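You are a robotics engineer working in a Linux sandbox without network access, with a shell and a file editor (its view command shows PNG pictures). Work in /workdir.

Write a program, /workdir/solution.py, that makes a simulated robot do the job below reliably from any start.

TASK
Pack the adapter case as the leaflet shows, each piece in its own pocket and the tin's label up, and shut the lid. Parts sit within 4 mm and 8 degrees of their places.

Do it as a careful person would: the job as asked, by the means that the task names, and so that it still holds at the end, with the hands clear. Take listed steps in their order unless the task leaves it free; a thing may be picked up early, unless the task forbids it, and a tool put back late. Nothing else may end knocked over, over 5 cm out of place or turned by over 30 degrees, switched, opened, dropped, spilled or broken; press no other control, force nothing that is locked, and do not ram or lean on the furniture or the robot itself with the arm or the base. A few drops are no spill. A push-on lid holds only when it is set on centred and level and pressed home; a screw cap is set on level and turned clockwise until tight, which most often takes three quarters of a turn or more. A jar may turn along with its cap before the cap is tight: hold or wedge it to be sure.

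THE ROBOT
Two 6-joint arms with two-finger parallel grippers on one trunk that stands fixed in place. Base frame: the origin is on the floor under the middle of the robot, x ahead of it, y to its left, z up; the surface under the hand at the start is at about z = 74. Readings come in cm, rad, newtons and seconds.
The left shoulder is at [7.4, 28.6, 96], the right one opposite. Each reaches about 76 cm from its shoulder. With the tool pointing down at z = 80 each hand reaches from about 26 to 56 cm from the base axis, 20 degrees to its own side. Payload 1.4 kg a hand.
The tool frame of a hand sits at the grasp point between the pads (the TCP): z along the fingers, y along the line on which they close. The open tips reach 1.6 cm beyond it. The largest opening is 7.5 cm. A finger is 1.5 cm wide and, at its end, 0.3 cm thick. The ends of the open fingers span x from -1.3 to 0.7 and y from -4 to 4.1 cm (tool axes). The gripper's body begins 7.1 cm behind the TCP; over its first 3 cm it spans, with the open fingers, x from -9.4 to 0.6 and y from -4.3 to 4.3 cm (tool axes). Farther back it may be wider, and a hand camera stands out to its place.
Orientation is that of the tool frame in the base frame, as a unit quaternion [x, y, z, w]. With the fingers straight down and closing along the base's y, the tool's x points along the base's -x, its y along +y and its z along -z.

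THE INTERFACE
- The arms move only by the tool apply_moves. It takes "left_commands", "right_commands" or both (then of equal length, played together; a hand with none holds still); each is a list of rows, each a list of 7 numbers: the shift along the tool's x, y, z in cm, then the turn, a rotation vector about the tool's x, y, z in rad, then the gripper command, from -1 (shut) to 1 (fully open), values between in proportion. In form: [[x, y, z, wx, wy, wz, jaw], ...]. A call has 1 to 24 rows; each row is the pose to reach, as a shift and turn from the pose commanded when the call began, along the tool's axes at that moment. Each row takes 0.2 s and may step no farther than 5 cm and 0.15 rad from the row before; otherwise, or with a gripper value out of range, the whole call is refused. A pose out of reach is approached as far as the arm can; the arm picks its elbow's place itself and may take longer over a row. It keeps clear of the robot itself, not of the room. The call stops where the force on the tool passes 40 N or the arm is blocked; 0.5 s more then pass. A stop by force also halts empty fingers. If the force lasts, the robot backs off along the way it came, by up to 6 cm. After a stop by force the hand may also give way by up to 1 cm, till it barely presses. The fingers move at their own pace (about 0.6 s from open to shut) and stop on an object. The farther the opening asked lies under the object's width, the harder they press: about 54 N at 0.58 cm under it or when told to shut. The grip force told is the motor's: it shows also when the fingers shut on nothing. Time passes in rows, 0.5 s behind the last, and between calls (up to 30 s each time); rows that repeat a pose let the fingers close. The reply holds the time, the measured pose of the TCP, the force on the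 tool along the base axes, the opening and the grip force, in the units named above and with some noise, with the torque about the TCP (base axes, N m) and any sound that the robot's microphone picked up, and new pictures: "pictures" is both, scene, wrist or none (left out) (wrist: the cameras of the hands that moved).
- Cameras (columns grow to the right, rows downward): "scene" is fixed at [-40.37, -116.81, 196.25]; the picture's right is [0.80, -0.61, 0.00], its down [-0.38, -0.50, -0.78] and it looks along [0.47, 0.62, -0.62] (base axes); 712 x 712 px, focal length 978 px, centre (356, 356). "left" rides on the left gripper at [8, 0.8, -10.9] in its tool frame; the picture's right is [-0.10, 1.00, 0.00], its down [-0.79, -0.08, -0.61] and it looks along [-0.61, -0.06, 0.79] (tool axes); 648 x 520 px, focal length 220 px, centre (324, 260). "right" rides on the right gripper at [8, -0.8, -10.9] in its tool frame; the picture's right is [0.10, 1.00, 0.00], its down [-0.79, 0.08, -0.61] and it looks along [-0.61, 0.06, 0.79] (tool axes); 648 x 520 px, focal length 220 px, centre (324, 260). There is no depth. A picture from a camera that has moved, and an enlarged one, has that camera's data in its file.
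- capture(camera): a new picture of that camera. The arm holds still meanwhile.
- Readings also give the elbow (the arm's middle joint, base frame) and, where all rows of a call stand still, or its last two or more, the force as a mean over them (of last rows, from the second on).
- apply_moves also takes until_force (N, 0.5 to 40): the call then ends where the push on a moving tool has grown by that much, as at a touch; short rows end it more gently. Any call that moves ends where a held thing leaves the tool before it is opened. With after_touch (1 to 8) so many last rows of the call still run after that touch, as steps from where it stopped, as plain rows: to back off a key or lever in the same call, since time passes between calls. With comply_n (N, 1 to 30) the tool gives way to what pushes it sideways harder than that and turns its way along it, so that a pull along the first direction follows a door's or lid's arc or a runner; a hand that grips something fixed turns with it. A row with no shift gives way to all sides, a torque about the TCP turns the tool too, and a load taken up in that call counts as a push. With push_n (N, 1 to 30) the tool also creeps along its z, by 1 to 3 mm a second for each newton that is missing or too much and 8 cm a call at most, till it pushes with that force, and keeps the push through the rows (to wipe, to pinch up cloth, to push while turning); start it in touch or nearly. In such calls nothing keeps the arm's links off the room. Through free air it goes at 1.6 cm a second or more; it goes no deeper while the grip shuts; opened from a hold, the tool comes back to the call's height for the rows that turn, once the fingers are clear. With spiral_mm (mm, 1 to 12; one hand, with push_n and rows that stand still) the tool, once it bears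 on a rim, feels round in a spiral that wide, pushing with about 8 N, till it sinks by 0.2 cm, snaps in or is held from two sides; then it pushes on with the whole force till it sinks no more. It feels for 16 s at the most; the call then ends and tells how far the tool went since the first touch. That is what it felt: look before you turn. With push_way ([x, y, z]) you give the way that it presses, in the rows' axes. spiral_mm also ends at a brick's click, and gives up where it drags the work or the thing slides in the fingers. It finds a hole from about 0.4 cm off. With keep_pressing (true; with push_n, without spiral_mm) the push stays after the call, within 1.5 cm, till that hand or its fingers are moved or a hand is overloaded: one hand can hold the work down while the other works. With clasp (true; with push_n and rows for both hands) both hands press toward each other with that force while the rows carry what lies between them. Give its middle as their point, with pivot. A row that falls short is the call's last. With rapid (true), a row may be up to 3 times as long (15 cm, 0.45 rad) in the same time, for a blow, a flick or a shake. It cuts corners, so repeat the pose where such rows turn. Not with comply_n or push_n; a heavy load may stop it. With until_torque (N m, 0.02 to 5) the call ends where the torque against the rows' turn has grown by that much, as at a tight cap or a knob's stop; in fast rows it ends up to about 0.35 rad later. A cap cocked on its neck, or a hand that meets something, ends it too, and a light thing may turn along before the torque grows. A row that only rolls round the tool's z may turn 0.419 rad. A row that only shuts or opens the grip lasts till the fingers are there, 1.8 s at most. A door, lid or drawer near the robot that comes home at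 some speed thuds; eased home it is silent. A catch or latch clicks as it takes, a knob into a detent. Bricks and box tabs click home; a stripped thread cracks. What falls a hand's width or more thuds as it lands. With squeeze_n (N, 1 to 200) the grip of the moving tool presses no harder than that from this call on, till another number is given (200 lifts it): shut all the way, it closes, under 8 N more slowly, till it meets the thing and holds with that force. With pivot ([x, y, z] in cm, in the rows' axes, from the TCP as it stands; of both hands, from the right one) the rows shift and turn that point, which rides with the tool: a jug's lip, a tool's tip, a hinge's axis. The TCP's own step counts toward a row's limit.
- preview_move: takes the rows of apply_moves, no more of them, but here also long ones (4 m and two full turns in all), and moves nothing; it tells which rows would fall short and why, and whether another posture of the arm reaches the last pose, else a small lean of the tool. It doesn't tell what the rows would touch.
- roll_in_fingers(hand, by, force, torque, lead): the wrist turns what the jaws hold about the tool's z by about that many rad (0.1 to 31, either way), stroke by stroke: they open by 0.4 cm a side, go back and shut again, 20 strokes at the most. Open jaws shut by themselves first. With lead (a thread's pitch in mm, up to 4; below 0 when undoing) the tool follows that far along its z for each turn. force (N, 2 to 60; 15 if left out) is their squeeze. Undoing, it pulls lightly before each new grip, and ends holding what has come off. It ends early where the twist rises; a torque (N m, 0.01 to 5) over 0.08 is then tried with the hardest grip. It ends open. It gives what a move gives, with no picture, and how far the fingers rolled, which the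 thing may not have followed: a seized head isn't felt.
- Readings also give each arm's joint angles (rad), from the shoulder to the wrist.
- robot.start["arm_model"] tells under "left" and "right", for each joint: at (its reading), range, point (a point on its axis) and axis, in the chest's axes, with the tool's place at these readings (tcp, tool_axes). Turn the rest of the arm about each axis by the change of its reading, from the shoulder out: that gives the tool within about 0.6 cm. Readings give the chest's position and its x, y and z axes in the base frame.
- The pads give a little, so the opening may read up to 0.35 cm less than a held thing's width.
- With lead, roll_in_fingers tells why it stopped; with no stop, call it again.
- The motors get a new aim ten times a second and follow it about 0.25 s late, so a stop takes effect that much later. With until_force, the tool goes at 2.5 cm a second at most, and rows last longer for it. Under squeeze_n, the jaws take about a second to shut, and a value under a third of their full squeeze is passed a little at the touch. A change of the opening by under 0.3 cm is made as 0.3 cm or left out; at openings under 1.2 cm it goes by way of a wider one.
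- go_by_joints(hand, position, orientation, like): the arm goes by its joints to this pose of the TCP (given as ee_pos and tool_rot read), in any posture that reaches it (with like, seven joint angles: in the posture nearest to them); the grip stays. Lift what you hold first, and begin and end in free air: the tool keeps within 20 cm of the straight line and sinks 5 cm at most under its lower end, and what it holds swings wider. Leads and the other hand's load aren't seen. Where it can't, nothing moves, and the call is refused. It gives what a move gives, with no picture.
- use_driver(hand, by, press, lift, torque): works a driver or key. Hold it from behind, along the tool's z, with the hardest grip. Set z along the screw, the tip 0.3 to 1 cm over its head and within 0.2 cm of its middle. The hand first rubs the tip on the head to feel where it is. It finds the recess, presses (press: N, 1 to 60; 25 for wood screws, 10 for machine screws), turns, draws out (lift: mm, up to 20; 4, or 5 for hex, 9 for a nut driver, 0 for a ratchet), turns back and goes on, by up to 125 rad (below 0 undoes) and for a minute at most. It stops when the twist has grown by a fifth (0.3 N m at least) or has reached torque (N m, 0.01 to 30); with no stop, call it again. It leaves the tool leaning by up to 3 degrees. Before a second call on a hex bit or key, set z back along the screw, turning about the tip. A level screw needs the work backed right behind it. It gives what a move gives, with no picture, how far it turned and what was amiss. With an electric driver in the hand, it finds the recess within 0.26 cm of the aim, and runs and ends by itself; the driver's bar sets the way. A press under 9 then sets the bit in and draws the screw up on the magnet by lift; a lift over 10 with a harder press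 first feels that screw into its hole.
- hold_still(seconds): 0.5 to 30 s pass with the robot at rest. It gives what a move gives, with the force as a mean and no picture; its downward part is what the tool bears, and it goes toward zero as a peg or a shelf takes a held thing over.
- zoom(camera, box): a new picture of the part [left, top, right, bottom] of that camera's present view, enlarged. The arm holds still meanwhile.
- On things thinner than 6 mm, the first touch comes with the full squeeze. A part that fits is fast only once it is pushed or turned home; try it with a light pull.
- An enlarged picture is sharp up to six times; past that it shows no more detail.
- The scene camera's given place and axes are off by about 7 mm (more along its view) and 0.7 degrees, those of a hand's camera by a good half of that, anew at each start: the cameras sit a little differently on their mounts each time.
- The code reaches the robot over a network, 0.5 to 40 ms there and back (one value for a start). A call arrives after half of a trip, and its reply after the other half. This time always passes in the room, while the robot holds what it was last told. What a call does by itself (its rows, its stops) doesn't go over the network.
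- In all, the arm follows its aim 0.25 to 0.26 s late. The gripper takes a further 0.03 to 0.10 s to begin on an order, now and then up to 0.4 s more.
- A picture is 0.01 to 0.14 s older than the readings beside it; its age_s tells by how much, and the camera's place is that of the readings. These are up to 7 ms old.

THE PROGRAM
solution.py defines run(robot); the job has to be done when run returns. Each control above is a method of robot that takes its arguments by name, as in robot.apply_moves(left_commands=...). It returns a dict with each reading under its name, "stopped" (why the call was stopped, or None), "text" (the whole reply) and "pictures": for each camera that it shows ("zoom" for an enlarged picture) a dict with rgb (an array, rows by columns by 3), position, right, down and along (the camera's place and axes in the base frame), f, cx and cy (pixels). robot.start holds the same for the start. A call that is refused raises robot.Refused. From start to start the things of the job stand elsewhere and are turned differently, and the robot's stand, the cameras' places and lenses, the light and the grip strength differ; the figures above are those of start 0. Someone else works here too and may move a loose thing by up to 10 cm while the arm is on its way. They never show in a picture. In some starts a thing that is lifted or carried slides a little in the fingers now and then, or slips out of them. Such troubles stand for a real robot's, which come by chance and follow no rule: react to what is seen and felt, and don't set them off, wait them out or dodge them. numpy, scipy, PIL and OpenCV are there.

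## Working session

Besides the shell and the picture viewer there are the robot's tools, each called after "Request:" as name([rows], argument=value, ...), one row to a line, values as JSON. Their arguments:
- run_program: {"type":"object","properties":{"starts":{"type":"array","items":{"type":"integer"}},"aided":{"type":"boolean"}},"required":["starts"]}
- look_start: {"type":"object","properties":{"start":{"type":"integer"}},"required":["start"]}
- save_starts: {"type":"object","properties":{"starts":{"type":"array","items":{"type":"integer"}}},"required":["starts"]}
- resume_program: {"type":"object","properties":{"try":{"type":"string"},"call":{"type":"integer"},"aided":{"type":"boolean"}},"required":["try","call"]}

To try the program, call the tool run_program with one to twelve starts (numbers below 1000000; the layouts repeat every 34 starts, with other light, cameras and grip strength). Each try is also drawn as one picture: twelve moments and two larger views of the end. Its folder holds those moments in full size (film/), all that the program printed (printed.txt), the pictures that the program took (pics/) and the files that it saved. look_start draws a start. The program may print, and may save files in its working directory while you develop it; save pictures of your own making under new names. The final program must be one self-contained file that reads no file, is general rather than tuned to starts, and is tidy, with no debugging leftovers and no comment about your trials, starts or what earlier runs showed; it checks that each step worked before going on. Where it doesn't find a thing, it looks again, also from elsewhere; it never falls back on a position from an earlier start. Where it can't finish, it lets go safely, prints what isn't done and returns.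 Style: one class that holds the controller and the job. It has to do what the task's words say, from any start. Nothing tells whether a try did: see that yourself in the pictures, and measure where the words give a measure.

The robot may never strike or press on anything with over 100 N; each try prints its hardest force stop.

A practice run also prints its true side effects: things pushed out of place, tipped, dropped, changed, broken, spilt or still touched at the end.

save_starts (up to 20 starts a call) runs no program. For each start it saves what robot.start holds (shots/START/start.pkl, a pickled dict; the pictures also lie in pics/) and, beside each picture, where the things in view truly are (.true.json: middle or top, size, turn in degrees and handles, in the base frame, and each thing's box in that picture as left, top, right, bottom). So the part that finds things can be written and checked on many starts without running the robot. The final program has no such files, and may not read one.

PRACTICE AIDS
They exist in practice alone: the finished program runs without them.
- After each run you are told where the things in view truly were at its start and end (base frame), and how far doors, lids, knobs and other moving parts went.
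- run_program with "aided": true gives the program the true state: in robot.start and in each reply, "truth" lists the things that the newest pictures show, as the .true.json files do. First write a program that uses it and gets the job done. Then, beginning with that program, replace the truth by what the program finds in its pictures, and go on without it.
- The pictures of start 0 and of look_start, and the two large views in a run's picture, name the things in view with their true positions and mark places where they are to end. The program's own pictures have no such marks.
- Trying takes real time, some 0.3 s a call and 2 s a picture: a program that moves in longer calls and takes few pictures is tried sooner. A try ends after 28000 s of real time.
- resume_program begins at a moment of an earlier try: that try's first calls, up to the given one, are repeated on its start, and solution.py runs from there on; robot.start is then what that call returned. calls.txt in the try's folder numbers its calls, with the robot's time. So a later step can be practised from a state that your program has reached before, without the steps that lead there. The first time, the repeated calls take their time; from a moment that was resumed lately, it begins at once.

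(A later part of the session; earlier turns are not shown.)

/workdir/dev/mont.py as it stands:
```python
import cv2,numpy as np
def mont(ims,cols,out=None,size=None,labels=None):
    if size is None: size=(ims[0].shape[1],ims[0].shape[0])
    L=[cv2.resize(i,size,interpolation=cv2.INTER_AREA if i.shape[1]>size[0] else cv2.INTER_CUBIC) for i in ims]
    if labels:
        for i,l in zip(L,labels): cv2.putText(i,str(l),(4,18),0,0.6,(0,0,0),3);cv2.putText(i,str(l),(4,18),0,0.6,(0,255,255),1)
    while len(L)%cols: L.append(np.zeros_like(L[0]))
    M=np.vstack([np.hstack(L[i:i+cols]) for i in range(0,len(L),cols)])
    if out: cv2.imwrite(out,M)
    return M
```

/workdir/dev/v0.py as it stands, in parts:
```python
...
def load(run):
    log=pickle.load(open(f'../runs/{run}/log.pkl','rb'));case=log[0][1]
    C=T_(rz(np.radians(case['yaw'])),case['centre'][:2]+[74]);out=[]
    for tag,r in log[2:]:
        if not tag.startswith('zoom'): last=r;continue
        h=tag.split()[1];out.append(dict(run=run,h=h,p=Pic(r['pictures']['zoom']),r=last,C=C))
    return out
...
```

View /workdir/dev/m0.png

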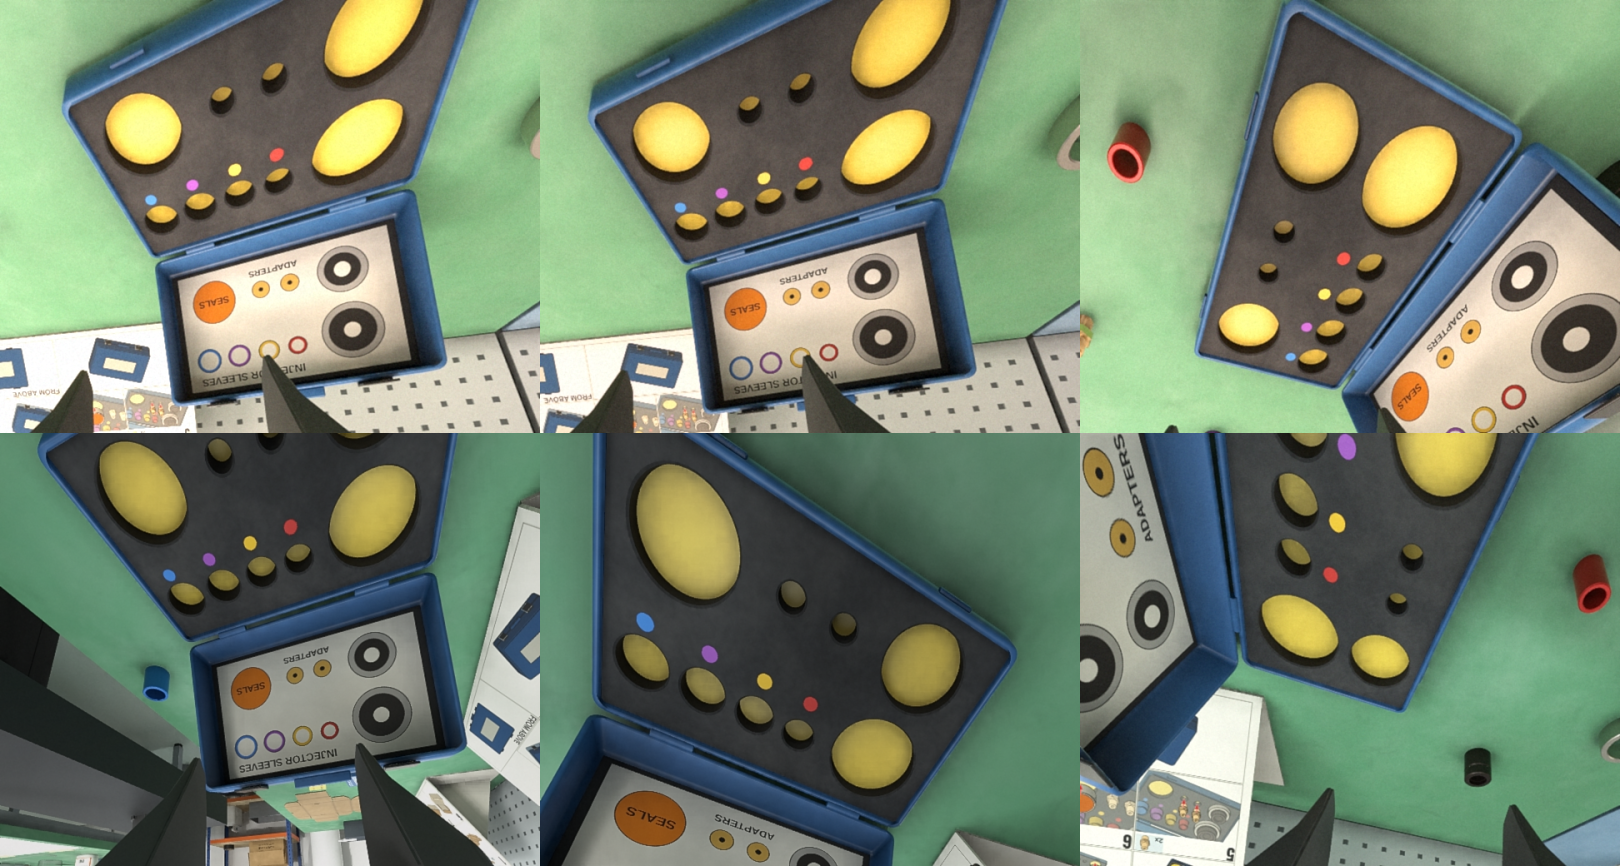

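View /workdir/dev/m1.png

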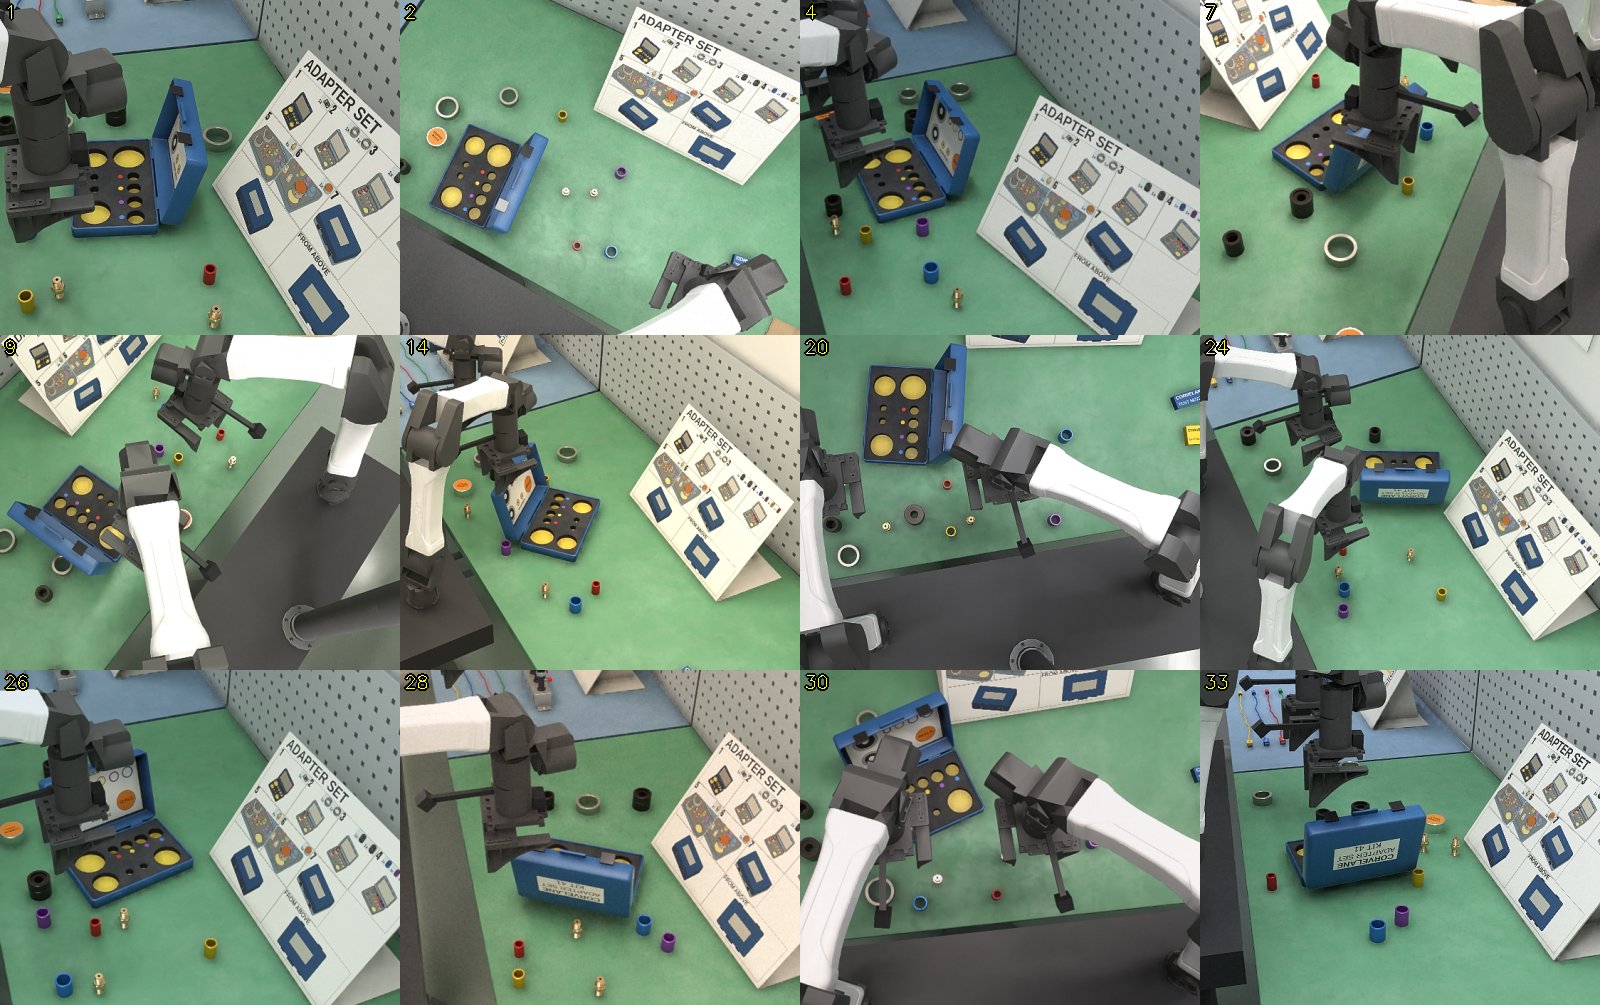

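```bash
mkdir -p /workdir/dev/src; cd /workdir/dev/src; cat > a_head.py <<'E'
"""Pack the adapter case as its leaflet shows and shut the lid.

Lengths are in cm and poses are 4x4 matrices. The arms' readings are off by degrees, so the
errors of joints and camera mounts are learnt from views of the case, and each grasp and each
insertion is steered by what the hand's own camera sees.
"""
from types import SimpleNamespace as Record

import cv2
import numpy as np
from numpy.linalg import inv, norm
from scipy.ndimage import map_coordinates
from scipy.optimize import least_squares
from scipy.spatial.transform import Rotation

TABLE = 74.0
JOINT_LOW = np.array([-2.52, -1.47, 0.50, -1.47, 0.10, -2.00])
JOINT_HIGH = np.array([2.95, 2.00, 2.98, 1.47, 3.04, 2.00])
MAX_OPENING = 7.5
FINGERTIP = 1.6

# The case's frame: origin in the middle of its underside, y toward the hinge.
FOAM, RIM, CHAMFER = 2.3, 2.6, 0.18
INNER_WALLS = (11.06, 7.07)
HINGE = (0.0, 7.55, 2.6)
LID_BOX = ((-11.5, -15.2, 0.0), (11.5, 0.0, 3.7))
LID_OPEN = np.radians(105)
POCKETS = np.array([  # x, y, radius, height of the floor
    (-6.8, 3.0, 3.05, 1.1), (-6.8, -3.7, 2.55, 1.1),
    (-1.2, 3.6, 1.04, 0.9), (1.9, 3.6, 1.19, 0.9), (5.3, 3.6, 1.34, 0.9), (8.9, 3.6, 1.49, 0.9),
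    (-1.4, -3.6, 0.735, 0.9), (1.8, -3.6, 0.735, 0.9), (7.4, -3.4, 2.655, 1.05)])
DOT_ROW, DOT_RADIUS = 1.2, 0.465
PIECES = (  # in the leaflet's order: name, colour, radius, bore, height, pocket
    ('large ring', 'white', 3.0, 2.4, 2.2, 0), ('small ring', 'white', 2.5, 1.9, 2.2, 1),
    ('large hub', 'dark', 2.25, 0.0, 4.2, 0), ('small hub', 'dark', 1.75, 0.0, 3.8, 1),
    ('red sleeve', 'red', 1.0, 0.7, 3.2, 2), ('yellow sleeve', 'yellow', 1.15, 0.85, 3.2, 3),
    ('purple sleeve', 'purple', 1.3, 1.0, 3.2, 4), ('blue sleeve', 'blue', 1.45, 1.15, 3.2, 5),
    ('first adapter', 'brass', 0.685, 0.0, 4.2, 6), ('second adapter', 'brass', 0.685, 0.0, 4.2, 7),
    ('tin', 'orange', 2.6, 0.0, 2.6, 8))
LEAFLET_BOX = ((-21.0, 0.0, 0.0), (21.0, 5.0, 29.7))
LEAFLET_LEAN = np.radians(27)
SHELF_BOX = ((-9.0, -45.5, 80.0), (15.2, 45.5, 86.7))


def turn(axis, angle):
    """Rotation(s) about the x, y or z axis (0, 1, 2)."""
    angle = np.asarray(angle, float)
    pose = np.zeros(angle.shape + (4, 4)) + np.eye(4)
    i, j = (axis + 1) % 3, (axis + 2) % 3
    pose[..., i, i] = pose[..., j, j] = np.cos(angle)
    pose[..., j, i], pose[..., i, j] = np.sin(angle), -np.sin(angle)
    return pose


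def shift(*offset):
    """Translation(s), given as x, y, z or as one array."""
    offset = np.asarray(offset[0] if len(offset) == 1 else offset, float)
    pose = np.zeros(offset.shape[:-1] + (4, 4)) + np.eye(4)
    pose[..., :3, 3] = offset
    return pose


def to_pose(vector):
    """The pose of a shift and a rotation vector."""
    pose = shift(vector[:3])
    pose[:3, :3] = Rotation.from_rotvec(vector[3:]).as_matrix()
    return pose


def to_vector(pose):
    """The shift and the rotation vector of pose(s)."""
    return np.concatenate([pose[..., :3, 3], Rotation.from_matrix(pose[..., :3, :3]).as_rotvec()], -1)


def apply(pose, points):
    return np.asarray(points) @ np.swapaxes(pose[..., :3, :3], -1, -2) + pose[..., None, :3, 3]


def unit(vectors):
    return vectors / (norm(vectors, axis=-1, keepdims=True) + 1e-12)


def circle(count):
    """Unit vectors evenly round the z axis."""
    angle = np.linspace(0, 2 * np.pi, count, endpoint=False)
    return np.c_[np.cos(angle), np.sin(angle), 0 * angle]


def corners(low, high):
    return np.array(np.meshgrid(*zip(low, high))).reshape(3, -1).T


def gap_beyond(excess):
    """Signed distance from a solid, given by how much points exceed each of its bounds."""
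    return norm(np.maximum(excess, 0), axis=-1) + np.minimum(excess.max(-1), 0)


def box_gap(points, pose, low, high):
    local = apply(inv(pose), points)
    return gap_beyond(np.maximum(low - local, local - high))


def cylinder_gap(points, pose, radius, height):
    x, y, z = np.moveaxis(apply(inv(pose), points), -1, 0)
    return gap_beyond(np.stack([np.hypot(x, y) - radius, np.maximum(-z, z - height)], -1))


def arm_frames(side, q):
    """Frames of upper arm, forearm, wrist and tool; side is 1 for right and -1 for left."""
    upper = shift(6, -30 * side, 96) @ turn(2, side * q[..., 0]) @ shift(2, 0, 0) @ turn(1, q[..., 1])
    fore = upper @ shift(0, 0, 26.4) @ turn(1, q[..., 2])
    wrist = fore @ shift(-6, 0, 24.5) @ turn(1, q[..., 3]) @ shift(0, 0, 7.4)
    hand = wrist @ turn(0, side * (q[..., 4] - np.pi / 2)) @ turn(2, side * q[..., 5])
    return upper, fore, wrist, hand @ shift(4.4, 0, 16.63)


def arm_angles(side, tool):
    """Joint angles for tool pose(s); out of reach, the elbow's comes out beyond its limit."""
    x, y, z = np.moveaxis((tool @ [-4.4, 0, -16.63, 1])[..., :3] - [6, -30 * side, 96], -1, 0)
    heading = np.arctan2(y, x)
    local = turn(2, -heading) @ tool
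    pitch = np.arctan2(local[..., 0, 2], local[..., 2, 2]) % (2 * np.pi)
    out, up = np.hypot(x, y) - 2 - 7.4 * np.sin(pitch), z - 7.4 * np.cos(pitch)
    first, second = 26.4, np.hypot(6, 24.5)
    bend = np.arccos(np.clip((out**2 + up**2 - first**2 - second**2) / (2 * first * second), -1, 1))
    shoulder = np.arctan2(out, up) - np.arctan2(second * np.sin(bend), first + second * np.cos(bend))
    elbow = bend + np.arctan2(6, 24.5)
    return np.stack([side * heading, shoulder, elbow, pitch - shoulder - elbow,
                     np.pi / 2 - side * np.arcsin(np.clip(local[..., 1, 2], -1, 1)),
                     side * np.arctan2(local[..., 1, 0], local[..., 1, 1])], -1)


def pointing_down(yaw, tilt):
    """Tool orientation(s): fingers down, leaning toward the heading yaw by tilt."""
    return turn(2, yaw) @ turn(1, np.pi - np.asarray(tilt))


def hand_balls(side, opening):
    """Balls (x, y, z, radius) in the tool's frame that stand for fingers, body and camera."""
    balls = []
    for z, back, thick in ((1.4, -0.7, 0.34), (0.8, -1.2, 0.42), (0.1, -1.9, 0.55), (-0.7, -2.6, 0.7),
                           (-1.7, -3.6, 1.0), (-3.0, -5.4, 1.6), (-4.9, -9.4, 2.4)):
        count = int((0.65 - back) / max(thick, 0.7)) + 1
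        for x in np.linspace(0.65 - thick / 2, back + thick / 2, count):
            balls += [(x, sign * (opening + thick) / 2, z, thick / 2) for sign in (-1, 1)]
    balls += [(x, y, -7, 1.2) for x in np.linspace(-8.4, -0.4, 5) for y in (-3.3, -1.1, 1.1, 3.3)]
    balls += [(-4.4, 0, z, 3.1) for z in (-10, -13, -16, -19)]
    balls += [(x, -0.5 * side, -11, 0.7) for x in (0, 1.5, 3, 4.5, 6)]
    return np.array(balls + [(-8, 0, -9, 1.7), (8, -0.8 * side, -10.9, 1.8)])


def ramp(value, low, high):
    """0 at low and 1 at high, linear between."""
    return np.clip((value - low) / (high - low), 0, 1)


E
cat > b_init.py <<'E'
class Packer:
    """Controls the two arms and does the job."""

    def __init__(self, robot):
        self.robot = robot
        self.arms = []
        for index, (name, side) in enumerate((('left', -1), ('right', 1))):
            tool = self.read_tool(robot.start, name)
            self.arms.append(Record(
                name=name, side=side, aim=tool, q=arm_angles(side, tool), lag=np.zeros(6),
                opening=robot.start[name + '_opening'], jaw=1.0, held=None, gain=None, case_views=0,
                mount=inv(tool) @ self.read_camera(robot.start['pictures'][name]),
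                joint_errors=slice(12 * index, 12 * index + 6),
                mount_errors=slice(12 * index + 6, 12 * index + 12)))
        # The estimate: each arm's joint and mount errors, then the case's x, y, z and yaw.
        self.estimate = np.r_[np.zeros(24), 45, 0, TABLE, 0]
        arm_spread = [0.035] * 6 + [0.35] * 3 + [0.007] * 3
        self.covariance = np.diag(np.r_[arm_spread, arm_spread, 30, 30, 0.2, 3] ** 2)
        self.case_known = False
        self.lid_angle = LID_OPEN
        self.leaflet = None
        self.pieces = [Record(name=name, colour=colour, radius=radius, bore=bore, height=height,
                              pocket=pocket, pose=None, seat=None)
                       for name, colour, radius, bore, height, pocket in PIECES]

    # ---- What is known of the robot and the bench ----

    @staticmethod
    def read_tool(reply, name):
        pose = shift(reply[name + '_ee_pos'])
        pose[:3, :3] = Rotation.from_quat(reply[name + '_tool_rot']).as_matrix()
        return pose

    @staticmethod
    def read_camera(picture):
        pose = shift(picture['position'])
        axes = np.c_[picture['right'], picture['down'], picture['along']]
        pose[:3, :3] = Rotation.from_matrix(axes).as_matrix()
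        return pose

    def angles(self, arm):
        """The arm's true joint angles, as far as its errors are known."""
        return arm.q + self.estimate[arm.joint_errors]

    def tool(self, arm):
        return arm_frames(arm.side, self.angles(arm))[-1]

    def mount(self, arm, estimate=None):
        """The camera's pose in the tool's frame."""
        estimate = self.estimate if estimate is None else estimate
        return arm.mount @ to_pose(estimate[arm.mount_errors])

    def camera(self, view, estimate=None):
        estimate = self.estimate if estimate is None else estimate
        tool = arm_frames(view.arm.side, view.q + estimate[view.arm.joint_errors])[-1]
        return tool @ self.mount(view.arm, estimate)

    def case(self, estimate=None):
        estimate = self.estimate if estimate is None else estimate
        return shift(estimate[24:27]) @ turn(2, estimate[27])

    def lid(self, angle=None):
        return self.case() @ shift(HINGE) @ turn(0, -(self.lid_angle if angle is None else angle))

    def place_of(self, piece):
        """The pose of a piece that lies on the bench or in the case, else None."""
        return piece.pose if piece.seat is None else self.case() @ piece.seat

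    def learn(self, misfit):
        """Blend a measurement, given as its misfit in standard deviations, into the estimate."""
        root = np.linalg.cholesky(self.covariance)
        result = least_squares(lambda step: np.r_[misfit(self.estimate + root @ step), step],
                               np.zeros(len(root)), method='lm')
        return (self.estimate + root @ result.x, root @ inv(result.jac.T @ result.jac) @ root.T,
                2 * result.cost)

E
cat > c_move.py <<'E'
    # ---- Keeping clear ----

    def reachable(self, arm, q):
        reading = q - self.estimate[arm.joint_errors]
        return ((reading > JOINT_LOW) & (reading < JOINT_HIGH)).all(-1)

    def balls(self, arm, q, opening, laden=False):
        """Centres and radii of balls that cover the arm at joint angles q, with its load if laden."""
        upper, fore, wrist, tool = arm_frames(arm.side, q)
        hand = hand_balls(arm.side, opening)
        if laden and arm.held:
            piece = arm.held.piece
            rims = np.vstack([circle(10) * self.girth(piece) + [0, 0, z] for z in (0, piece.height)])
            hand = np.vstack([hand, np.c_[apply(arm.held.pose, rims), np.zeros(20)]])
        parts = ((tool, hand), (upper, np.array([(0, 0, z, 4.0) for z in (12, 19, 26)])),
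                 (fore, np.array([(-6, 0, z, 3.3) for z in (6, 10, 14, 18, 21)])),
                 (wrist, np.array([(0, 0, -7.4, 4), (0, 0, -4, 3.7), (-3.5, 0, 0, 3.3), (-6, 0, 0, 3.3)])))
        return (np.concatenate([apply(frame, part[:, :3]) for frame, part in parts], -2),
                np.concatenate([part[:, 3] for _, part in parts]))

    @staticmethod
    def girth(piece):
        """The radius at the piece's widest; the adapters have a hexagon round their middle."""
        return 1.1 if piece.colour == 'brass' else piece.radius

    def clearance(self, arm, q, opening, skip=None, laden=False, lid=True):
        """For each row of joint angles, the room to spare between the arm and all known things."""
        points, radii = self.balls(arm, q, opening, laden)
        gap = np.minimum(points[..., 2] - TABLE, box_gap(points, np.eye(4), *SHELF_BOX) - 1)
        if self.leaflet is not None:
            gap = np.minimum(gap, box_gap(points, self.leaflet, *LEAFLET_BOX) - 1)
        if self.case_known:
            gap = np.minimum(gap, box_gap(points, self.case(), (-11.5, -7.5, 0), (11.5, 7.5, RIM - 0.15)))
        if self.case_known and lid:
            gap = np.minimum(gap, self.lid_gap(points, self.lid()))
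        low = points[..., 2] - radii < TABLE + 8
        near, nearest = points[low], gap[low]
        for piece in self.pieces:
            pose = self.place_of(piece)
            if piece is not skip and pose is not None:
                doubt = 0.3 if piece.seat is None else 0
                nearest = np.minimum(nearest, cylinder_gap(near, pose, self.girth(piece), piece.height) - doubt)
        gap[low] = nearest
        gap -= radii + np.where(radii < 0.4, 0.1, 0.5)
        other = self.other(arm)
        centres, sizes = self.balls(other, self.angles(other), other.opening)
        large, mine = sizes > 1.5, radii > 1.1
        apart = norm(points[..., mine, None, :] - centres[large], axis=-1) - sizes[large] - radii[mine, None]
        return np.minimum(gap.min(-1), apart.min((-1, -2)) - 3)

    @staticmethod
    def lid_gap(points, lid):
        return np.minimum(box_gap(points, lid, *LID_BOX),
                          box_gap(points, lid, (-7.8, -15.6, -1.3), (7.8, -15.0, 1.2)))

    def other(self, arm):
        return self.arms[arm is self.arms[0]]

    def route(self, arm, goal):
        """The shortest free path found to the joint angles goal, as a list of joint angles, or None."""
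        start = self.angles(arm)
        opening = arm.opening if arm.held else (arm.jaw + 1) / 2 * MAX_OPENING
        room = self.clearance(arm, np.array([start, goal]), opening, laden=True)

        def lifted(q):
            tool = arm_frames(arm.side, q)[-1]
            poses = [shift(0, 0, up) @ tool @ shift(0, 0, -back)
                     for up in (0, 2, 4, 7, 11, 16, 21) for back in (0, 5, 11)][1:]
            options = arm_angles(arm.side, np.array(poses))
            options = options[self.reachable(arm, options)]
            return [q] + list(options[self.clearance(arm, options, opening, laden=True) > 0])

        def length(path):
            tools = arm_frames(arm.side, np.array(path))[-1]
            return norm(np.diff(tools[:, :3, 3], axis=0), axis=1) + 14 * norm(np.diff(path, axis=0), axis=1)

        def free(path):
            along = np.r_[0, np.cumsum(length(path) + 1e-6)]
            at = np.linspace(0, along[-1], int(along[-1] / 1.5) + 3)
            q = np.array([np.interp(at, along, joint) for joint in np.transpose(path)]).T
            need = np.minimum(room[0] - 0.25 + 0.06 * at, room[1] - 0.25 + 0.06 * at[::-1])
            return all((self.clearance(arm, q[part], opening, laden=True) > np.minimum(need[part], 1.3)).all()
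                       for part in (slice(2, None, 5), slice(None)))

        ends = [(first, last) for first in lifted(start) for last in lifted(goal)]
        paths = [[start, first, last, goal] for first, last in ends]
        headings = np.linspace(start[0], goal[0], 5)[1:-1]
        paths += [[start, first, np.r_[heading, 0.1, 1.45, 1.35, np.pi / 2, (start[5] + goal[5]) / 2], last, goal]
                  for first, last in ends[::3] for heading in headings]
        return next((path for path in sorted(paths, key=lambda path: length(path).sum()) if free(path)), None)

    # ---- Moving ----

    def send(self, arm, poses, **options):
        """Command these poses as the rows of one call. False if the call was stopped."""
        rows = [[*map(float, row), arm.jaw] for row in to_vector(inv(arm.aim) @ np.array(poses))]
        reply = self.robot.apply_moves(**{arm.name + '_commands': rows}, **options)
        arm.q = arm_angles(arm.side, self.read_tool(reply, arm.name))
        arm.opening = reply[arm.name + '_opening']
        if reply['stopped']:
            arm.aim = arm_frames(arm.side, arm.q + arm.lag)[-1]
        else:
            arm.aim = poses[-1]
            arm.lag = arm_angles(arm.side, arm.aim) - arm.q
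        return not reply['stopped']

    def follow(self, arm, path, step=4.0, **options):
        """Pass through the true joint angles of path, easing in and out, at most step cm a row."""
        offset = arm_angles(arm.side, arm.aim) - path[0]
        q = np.vstack([np.linspace(a, b, 40) for a, b in zip(path, path[1:])]) + offset
        tools = arm_frames(arm.side, q)[-1]
        moves = to_vector(inv(tools[:-1]) @ tools[1:])
        cost = np.maximum(norm(moves[:, :3], axis=1) / step, norm(moves[:, 3:], axis=1) / 0.12)
        along = np.r_[0, np.cumsum(cost + 1e-9)]
        calls = int(along[-1] / 15) + 1
        time = np.linspace(0, 1, int(1.5 * along[-1] / calls) + 2)[1:]
        for call in range(calls):
            at = (call + time**2 * (3 - 2 * time)) * along[-1] / calls
            rows = np.array([np.interp(at, along, joint) for joint in q.T]).T
            if not self.send(arm, arm_frames(arm.side, rows)[-1], **options):
                return False
        return True

    def glide(self, arm, pose, step=1.0, **options):
        """A short, straight move of the tool."""
        goal = arm_angles(arm.side, pose)
        errors = self.estimate[arm.joint_errors]
        goal = np.clip(goal - errors, JOINT_LOW - 0.06, JOINT_HIGH + 0.06) + errors
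        return self.follow(arm, [self.angles(arm), goal], step, **options)

    def travel(self, arm, pose):
        """Take the tool to pose by a free path. False if there is none or the move was stopped."""
        path = self.route(arm, arm_angles(arm.side, pose))
        return path is not None and self.follow(arm, path)

    def set_opening(self, arm, opening, **options):
        arm.jaw = float(np.clip(2 * opening / MAX_OPENING - 1, -1, 1))
        return self.send(arm, [arm.aim], **options)

    def park(self, arm):
        """Fold the arm out to its own side, clear of the bench and of the other arm."""
        pose = shift(26, -44 * arm.side, 100) @ pointing_down(-0.6 * arm.side, 0)
        return norm(self.tool(arm)[:3, 3] - pose[:3, 3]) < 4 or self.travel(arm, pose)

E
cat > d_see.py <<'E'
    # ---- Pictures ----

    def shoot(self, arm, boxes):
        """A view made of enlarged parts of the hand camera's picture that lie side by side."""
        pictures = [self.robot.zoom(camera=arm.name, box=[int(edge) for edge in box])['pictures']['zoom']
                    for box in boxes]
        first = pictures[0]
        arm.q = arm_angles(arm.side, self.read_camera(first) @ inv(arm.mount))
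        rgb = np.hstack([picture['rgb'] for picture in pictures])
        return Record(arm=arm, q=arm.q, opening=arm.opening, raw=rgb, f=first['f'],
                      centre=np.array([first['cx'], first['cy']]) - 0.5)

    def look_wide(self, arm):
        """A view of the upper half of the picture; the gripper fills the lower one."""
        height, width = self.robot.start['pictures'][arm.name]['rgb'].shape[:2]
        return self.shoot(arm, [(left, 0, left + width // 2, height // 2) for left in (0, width // 2)])

    def look_at(self, arm, point, reach):
        """A view that takes in everything within reach of a point."""
        lens = self.robot.start['pictures'][arm.name]
        size = np.array(lens['rgb'].shape[1::-1])
        x, y, z = apply(inv(self.tool(arm) @ self.mount(arm)), [point])[0]
        z = max(z, 1.0)
        box = size * np.clip(2 * reach * lens['f'] / z / size[1], 1 / 6, 1 / 1.5)
        corner = np.clip(np.array([x, y]) / z * lens['f'] + (lens['cx'], lens['cy']) - box / 2, 0, size - box)
        return self.shoot(arm, [np.r_[corner, corner + box]])

E
cat > z_tail.py <<'E'


def run(robot):
    Packer(robot).run()
E
cat > ../hook_collect.py <<'E'

    def run(self):
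        import pickle
        from numpy import radians as rad
        T={}
        def truth():
            out=self.robot.capture(camera='scene')['truth'];return out
        log=[]
        def keep(tag,v,**k):
            log.append(dict(tag=tag,arm=v.arm.name,mount=v.arm.mount,q=v.q,opening=v.opening,png=cv2.imencode('.png',v.raw)[1],f=v.f,centre=v.centre,lag=v.arm.lag,**k))
        for arm in self.arms: print('park',self.park(arm))
        for arm in self.arms:
            for x,y,z,yaw,tilt in((30,37,99,15,0),(47,32,98,0,20),(47,8,98,-30,24),(30,7,99,-10,0)):
                ok=self.travel(arm,shift(x,-y*arm.side,z)@pointing_down(-rad(yaw)*arm.side,rad(tilt)))
                print(arm.name,ok,self.tool(arm)[:3,3].round(1),arm.lag.round(3),arm.q.round(2))
                keep('survey',self.look_wide(arm))
            self.park(arm)
        pickle.dump(log,open('log.pkl','wb'))
E
cat > ../build.sh <<'E'
#!/bin/bash
# build.sh [hook]
cd /workdir/dev
cat src/[a-y]_*.py $1 src/z_tail.py > ../solution.py
cp ../solution.py sol.py
python -c "import sol" && wc -l ../solution.py
E
chmod +x ../build.sh; ../build.sh hook_collect.py
```

```text
425 ../solution.py
```

Request:
run_program(starts=[0,7])

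```text
start 0: the program ran to its end; ended at 30 s after 28 calls; force stops 0; side effects: none; picture: runs/011_start0/film.png
truly, at the start (base frame, cm): adapter case middle [37.0, -2.0, 75.3], turned 142.0 degrees; large pilot ring middle [52.3, 21.5, 75.1], turned 64.0 degrees; large drive hub middle [26.9, 28.1, 76.1], turned 88.0 degrees; small pilot ring middle [37.4, 23.9, 75.1], turned -125.0 degrees; small drive hub middle [35.1, 34.4, 75.9], turned -65.0 degrees; red injector sleeve middle [32.3, -28.9, 75.6], turned 153.0 degrees; yellow injector sleeve middle [40.5, -25.4, 75.6], turned 128.0 degrees; purple injector sleeve middle [53.1, -26.6, 75.6], turned -164.0 degrees; blue injector sleeve middle [57.0, -16.8, 75.6], turned -60.0 degrees; brass adapter middle [27.4, -23.5, 76.1], turned -61.0 degrees; brass adapter middle [32.9, -21.7, 76.1], turned -169.0 degrees; seal tin middle [27.4, 19.6, 75.3], turned 69.0 degrees; adapter case lid middle [29.5, -11.5, 83.3], turned to 105.0 degrees (shut 0.0, open 105.0); o-ring carton middle [36.5, -59.5, 74.8], turned -96.0 degrees
truly, at the end (base frame, cm): adapter case middle [37.0, -2.0, 75.3], turned 142.0 degrees; large drive hub middle [26.9, 28.1, 76.1], turned 88.0 degrees; small pilot ring middle [37.4, 23.9, 75.1], turned -125.0 degrees; small drive hub middle [35.1, 34.4, 75.9], turned -65.0 degrees; red injector sleeve middle [32.3, -28.9, 75.6], turned 153.0 degrees; yellow injector sleeve middle [40.5, -25.4, 75.6], turned 128.0 degrees; purple injector sleeve middle [53.1, -26.6, 75.6], turned -164.0 degrees; blue injector sleeve middle [57.0, -16.8, 75.6], turned -60.0 degrees; brass adapter middle [27.4, -23.5, 76.1], turned -61.0 degrees; brass adapter middle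 [32.9, -21.7, 76.1], turned -169.0 degrees; seal tin middle [27.4, 19.6, 75.3], turned 69.0 degrees; o-ring carton middle [36.5, -59.5, 74.8], turned -96.0 degrees; blue square plug middle [29.0, 67.3, 74.8], turned 180.0 degrees; red square plug middle [34.0, 67.3, 74.8], turned 180.0 degrees; nozzle carton middle [45.5, -59.5, 74.9], turned -82.0 degrees; green square plug middle [39.0, 67.3, 74.8], turned 180.0 degrees
truly, parts that move: adapter case lid turns from 0 (shut) to 105 (open) degrees: 105 at the start, 105 to 105 on the way, 105 at the end; brown mailer left inner wall turns from 90 (shut) to 0 (open) degrees: -0 at the start, -0 to -0 on the way, -0 at the end
park True
park True
left True [29.8 37.  99.2] [ 0.003  0.003 -0.002 -0.    -0.002 -0.001] [-0.29  0.08  1.7   1.37  1.57 -0.02]
left True [46.7 32.1 97.9] [ 0.006  0.01  -0.014  0.     0.     0.005] [-0.05  0.38  1.38  1.05  1.55 -0.05]
left True [47.2  7.8 98.1] [ 0.003 -0.001  0.005 -0.005 -0.     0.004] [ 0.49  0.56  1.12  1.04  1.56 -0.03]
left True [29.9  6.9 98.8] [ 0.002  0.001 -0.006  0.008  0.003  0.006] [0.7  0.38 1.34 1.42 1.56 0.52]
right True [ 30.  -37.   99.1] [-0.002 -0.001  0.    -0.005 -0.003 -0.004] [-0.28  0.09  1.69  1.37  1.57 -0.01]
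right True [ 47.  -32.2  98.1] [ 0.     0.002  0.001 -0.005 -0.005 -0.002] [-0.05  0.38  1.37  1.05  1.56 -0.05]
right True [46.8 -8.1 98. ] [ 0.001  0.006 -0.004 -0.007 -0.002 -0.002] [ 0.49  0.54  1.14  1.04  1.56 -0.03]
right True [30.1 -6.9 98.7] [-0.001  0.005 -0.015  0.013 -0.004 -0.004] [0.7  0.38 1.34 1.41 1.58 0.53]

start 7: the program ran to its end; ended at 30 s after 28 calls; force stops 0; side effects: none; picture: runs/011_start7/film.png
truly, at the start (base frame, cm): adapter case middle [52.4, -5.5, 75.3], turned 72.0 degrees; large pilot ring middle [39.0, 19.3, 75.1], turned -145.0 degrees; large drive hub middle [50.2, 13.1, 76.1], turned -160.0 degrees; small pilot ring middle [39.4, 40.2, 75.1], turned 132.0 degrees; small drive hub middle [56.9, 26.5, 75.9], turned -115.0 degrees; red injector sleeve middle [65.6, -22.8, 75.6], turned 13.0 degrees; yellow injector sleeve middle [33.5, 0.0, 75.6], turned 18.0 degrees; purple injector sleeve middle [28.1, -27.4, 75.6], turned 19.0 degrees; blue injector sleeve middle [35.4, -16.8, 75.6], turned -53.0 degrees; brass adapter middle [45.5, -30.1, 76.1], turned 18.0 degrees; brass adapter middle [53.9, -23.7, 76.1], turned -115.0 degrees; seal tin middle [29.9, 35.2, 75.3], turned -26.0 degrees; adapter case lid middle [40.8, -1.8, 83.3], turned to 105.0 degrees (shut 0.0, open 105.0)
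truly, at the end (base frame, cm): adapter case middle [52.4, -5.5, 75.3], turned 72.0 degrees; large pilot ring middle [39.0, 19.3, 75.1], turned -145.0 degrees; large drive hub middle [50.2, 13.1, 76.1], turned -160.0 degrees; small pilot ring middle [39.4, 40.2, 75.1], turned 132.0 degrees; red injector sleeve middle [65.6, -22.8, 75.6], turned 13.0 degrees; yellow injector sleeve middle [33.5, 0.0, 75.6], turned 18.0 degrees; purple injector sleeve middle [28.1, -27.4, 75.6], turned 19.0 degrees; blue injector sleeve middle [35.4, -16.8, 75.6], turned -53.0 degrees; brass adapter middle [45.5, -30.1, 76.1], turned 18.0 degrees; brass adapter middle [53.9, -23.7, 76.1], turned -115.0 degrees; seal tin middle [29.9, 35.2, 75.3], turned -26.0 degrees; o-ring carton middle [41.5, -59.5, 74.8], turned -96.0 degrees; nozzle carton middle [50.5, -59.5, 74.9], turned -82.0 degrees; green square plug middle [44.0, 67.3, 74.8], turned 180.0 degrees; brown mailer left inner wall middle [38.0, -71.9, 74.1], turned to -0.0 degrees (shut 90.0, open 0.0); brown mailer left wall top middle [38.0, -75.0, 74.1], turned to -0.0 degrees (shut 90.0, open 0.0)
truly, parts that move: adapter case lid turns from 0 (shut) to 105 (open) degrees: 105 at the start, 105 to 105 on the way, 105 at the end; brown mailer left front ear turns from 90 (shut) to 0 (open) degrees: -0 at the start, -0 to -0 on the way, -0 at the end; brown mailer left inner wall turns from 90 (shut) to 0 (open) degrees: -0 at the start, -0 to -0 on the way, -0 at the end; brown mailer left wall top turns from 90 (shut) to 0 (open) degrees: -0 at the start, -0 to -0 on the way, -0 at the end
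park True
park True
left True [29.8 37.  99.1] [-0.    -0.007  0.009 -0.004 -0.    -0.004] [-0.29  0.08  1.7   1.37  1.57 -0.02]
left True [46.8 32.1 98.2] [ 0.     0.003  0.003 -0.004 -0.004 -0.004] [-0.05  0.37  1.37  1.05  1.56 -0.05]
left True [46.8  8.2 97.9] [ 0.003  0.013 -0.016  0.004 -0.001  0.004] [ 0.49  0.54  1.15  1.03  1.56 -0.04]
left True [30.1  6.8 98.8] [ 0.002  0.001 -0.008  0.005  0.     0.001] [0.7  0.4  1.31 1.43 1.57 0.52]
right True [ 29.8 -37.2  99.2] [ 0.008  0.004 -0.003 -0.001  0.002  0.008] [-0.29  0.08  1.69  1.37  1.56 -0.03]
right True [ 47.  -31.6  98.1] [ 0.001 -0.     0.007 -0.009  0.002 -0.001] [-0.04  0.38  1.36  1.05  1.55 -0.04]
right True [47.1 -8.1 97.8] [ 0.005  0.001 -0.001 -0.     0.004  0.004] [ 0.49  0.55  1.14  1.03  1.55 -0.04]
right True [30.1 -7.1 98.8] [ 0.008 -0.    -0.006  0.004  0.003  0.007] [0.69 0.38 1.33 1.42 1.57 0.52]
```

```bash
cd /workdir/dev; sed -i '/print(arm.name,ok/d; s/for arm in self.arms: print(.park.,self.park(arm))/for arm in self.arms: self.park(arm)/' hook_collect.py; ./build.sh hook_collect.py; python -c "
import pickle,cv2
from mont import mont
L=pickle.load(open('../runs/011_start7/log.pkl','rb'))
mont([cv2.imdecode(d['png'],1)[...,::-1].copy() for d in L],2,'m0.png',(900,361))"
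```

```text
424 ../solution.py
```

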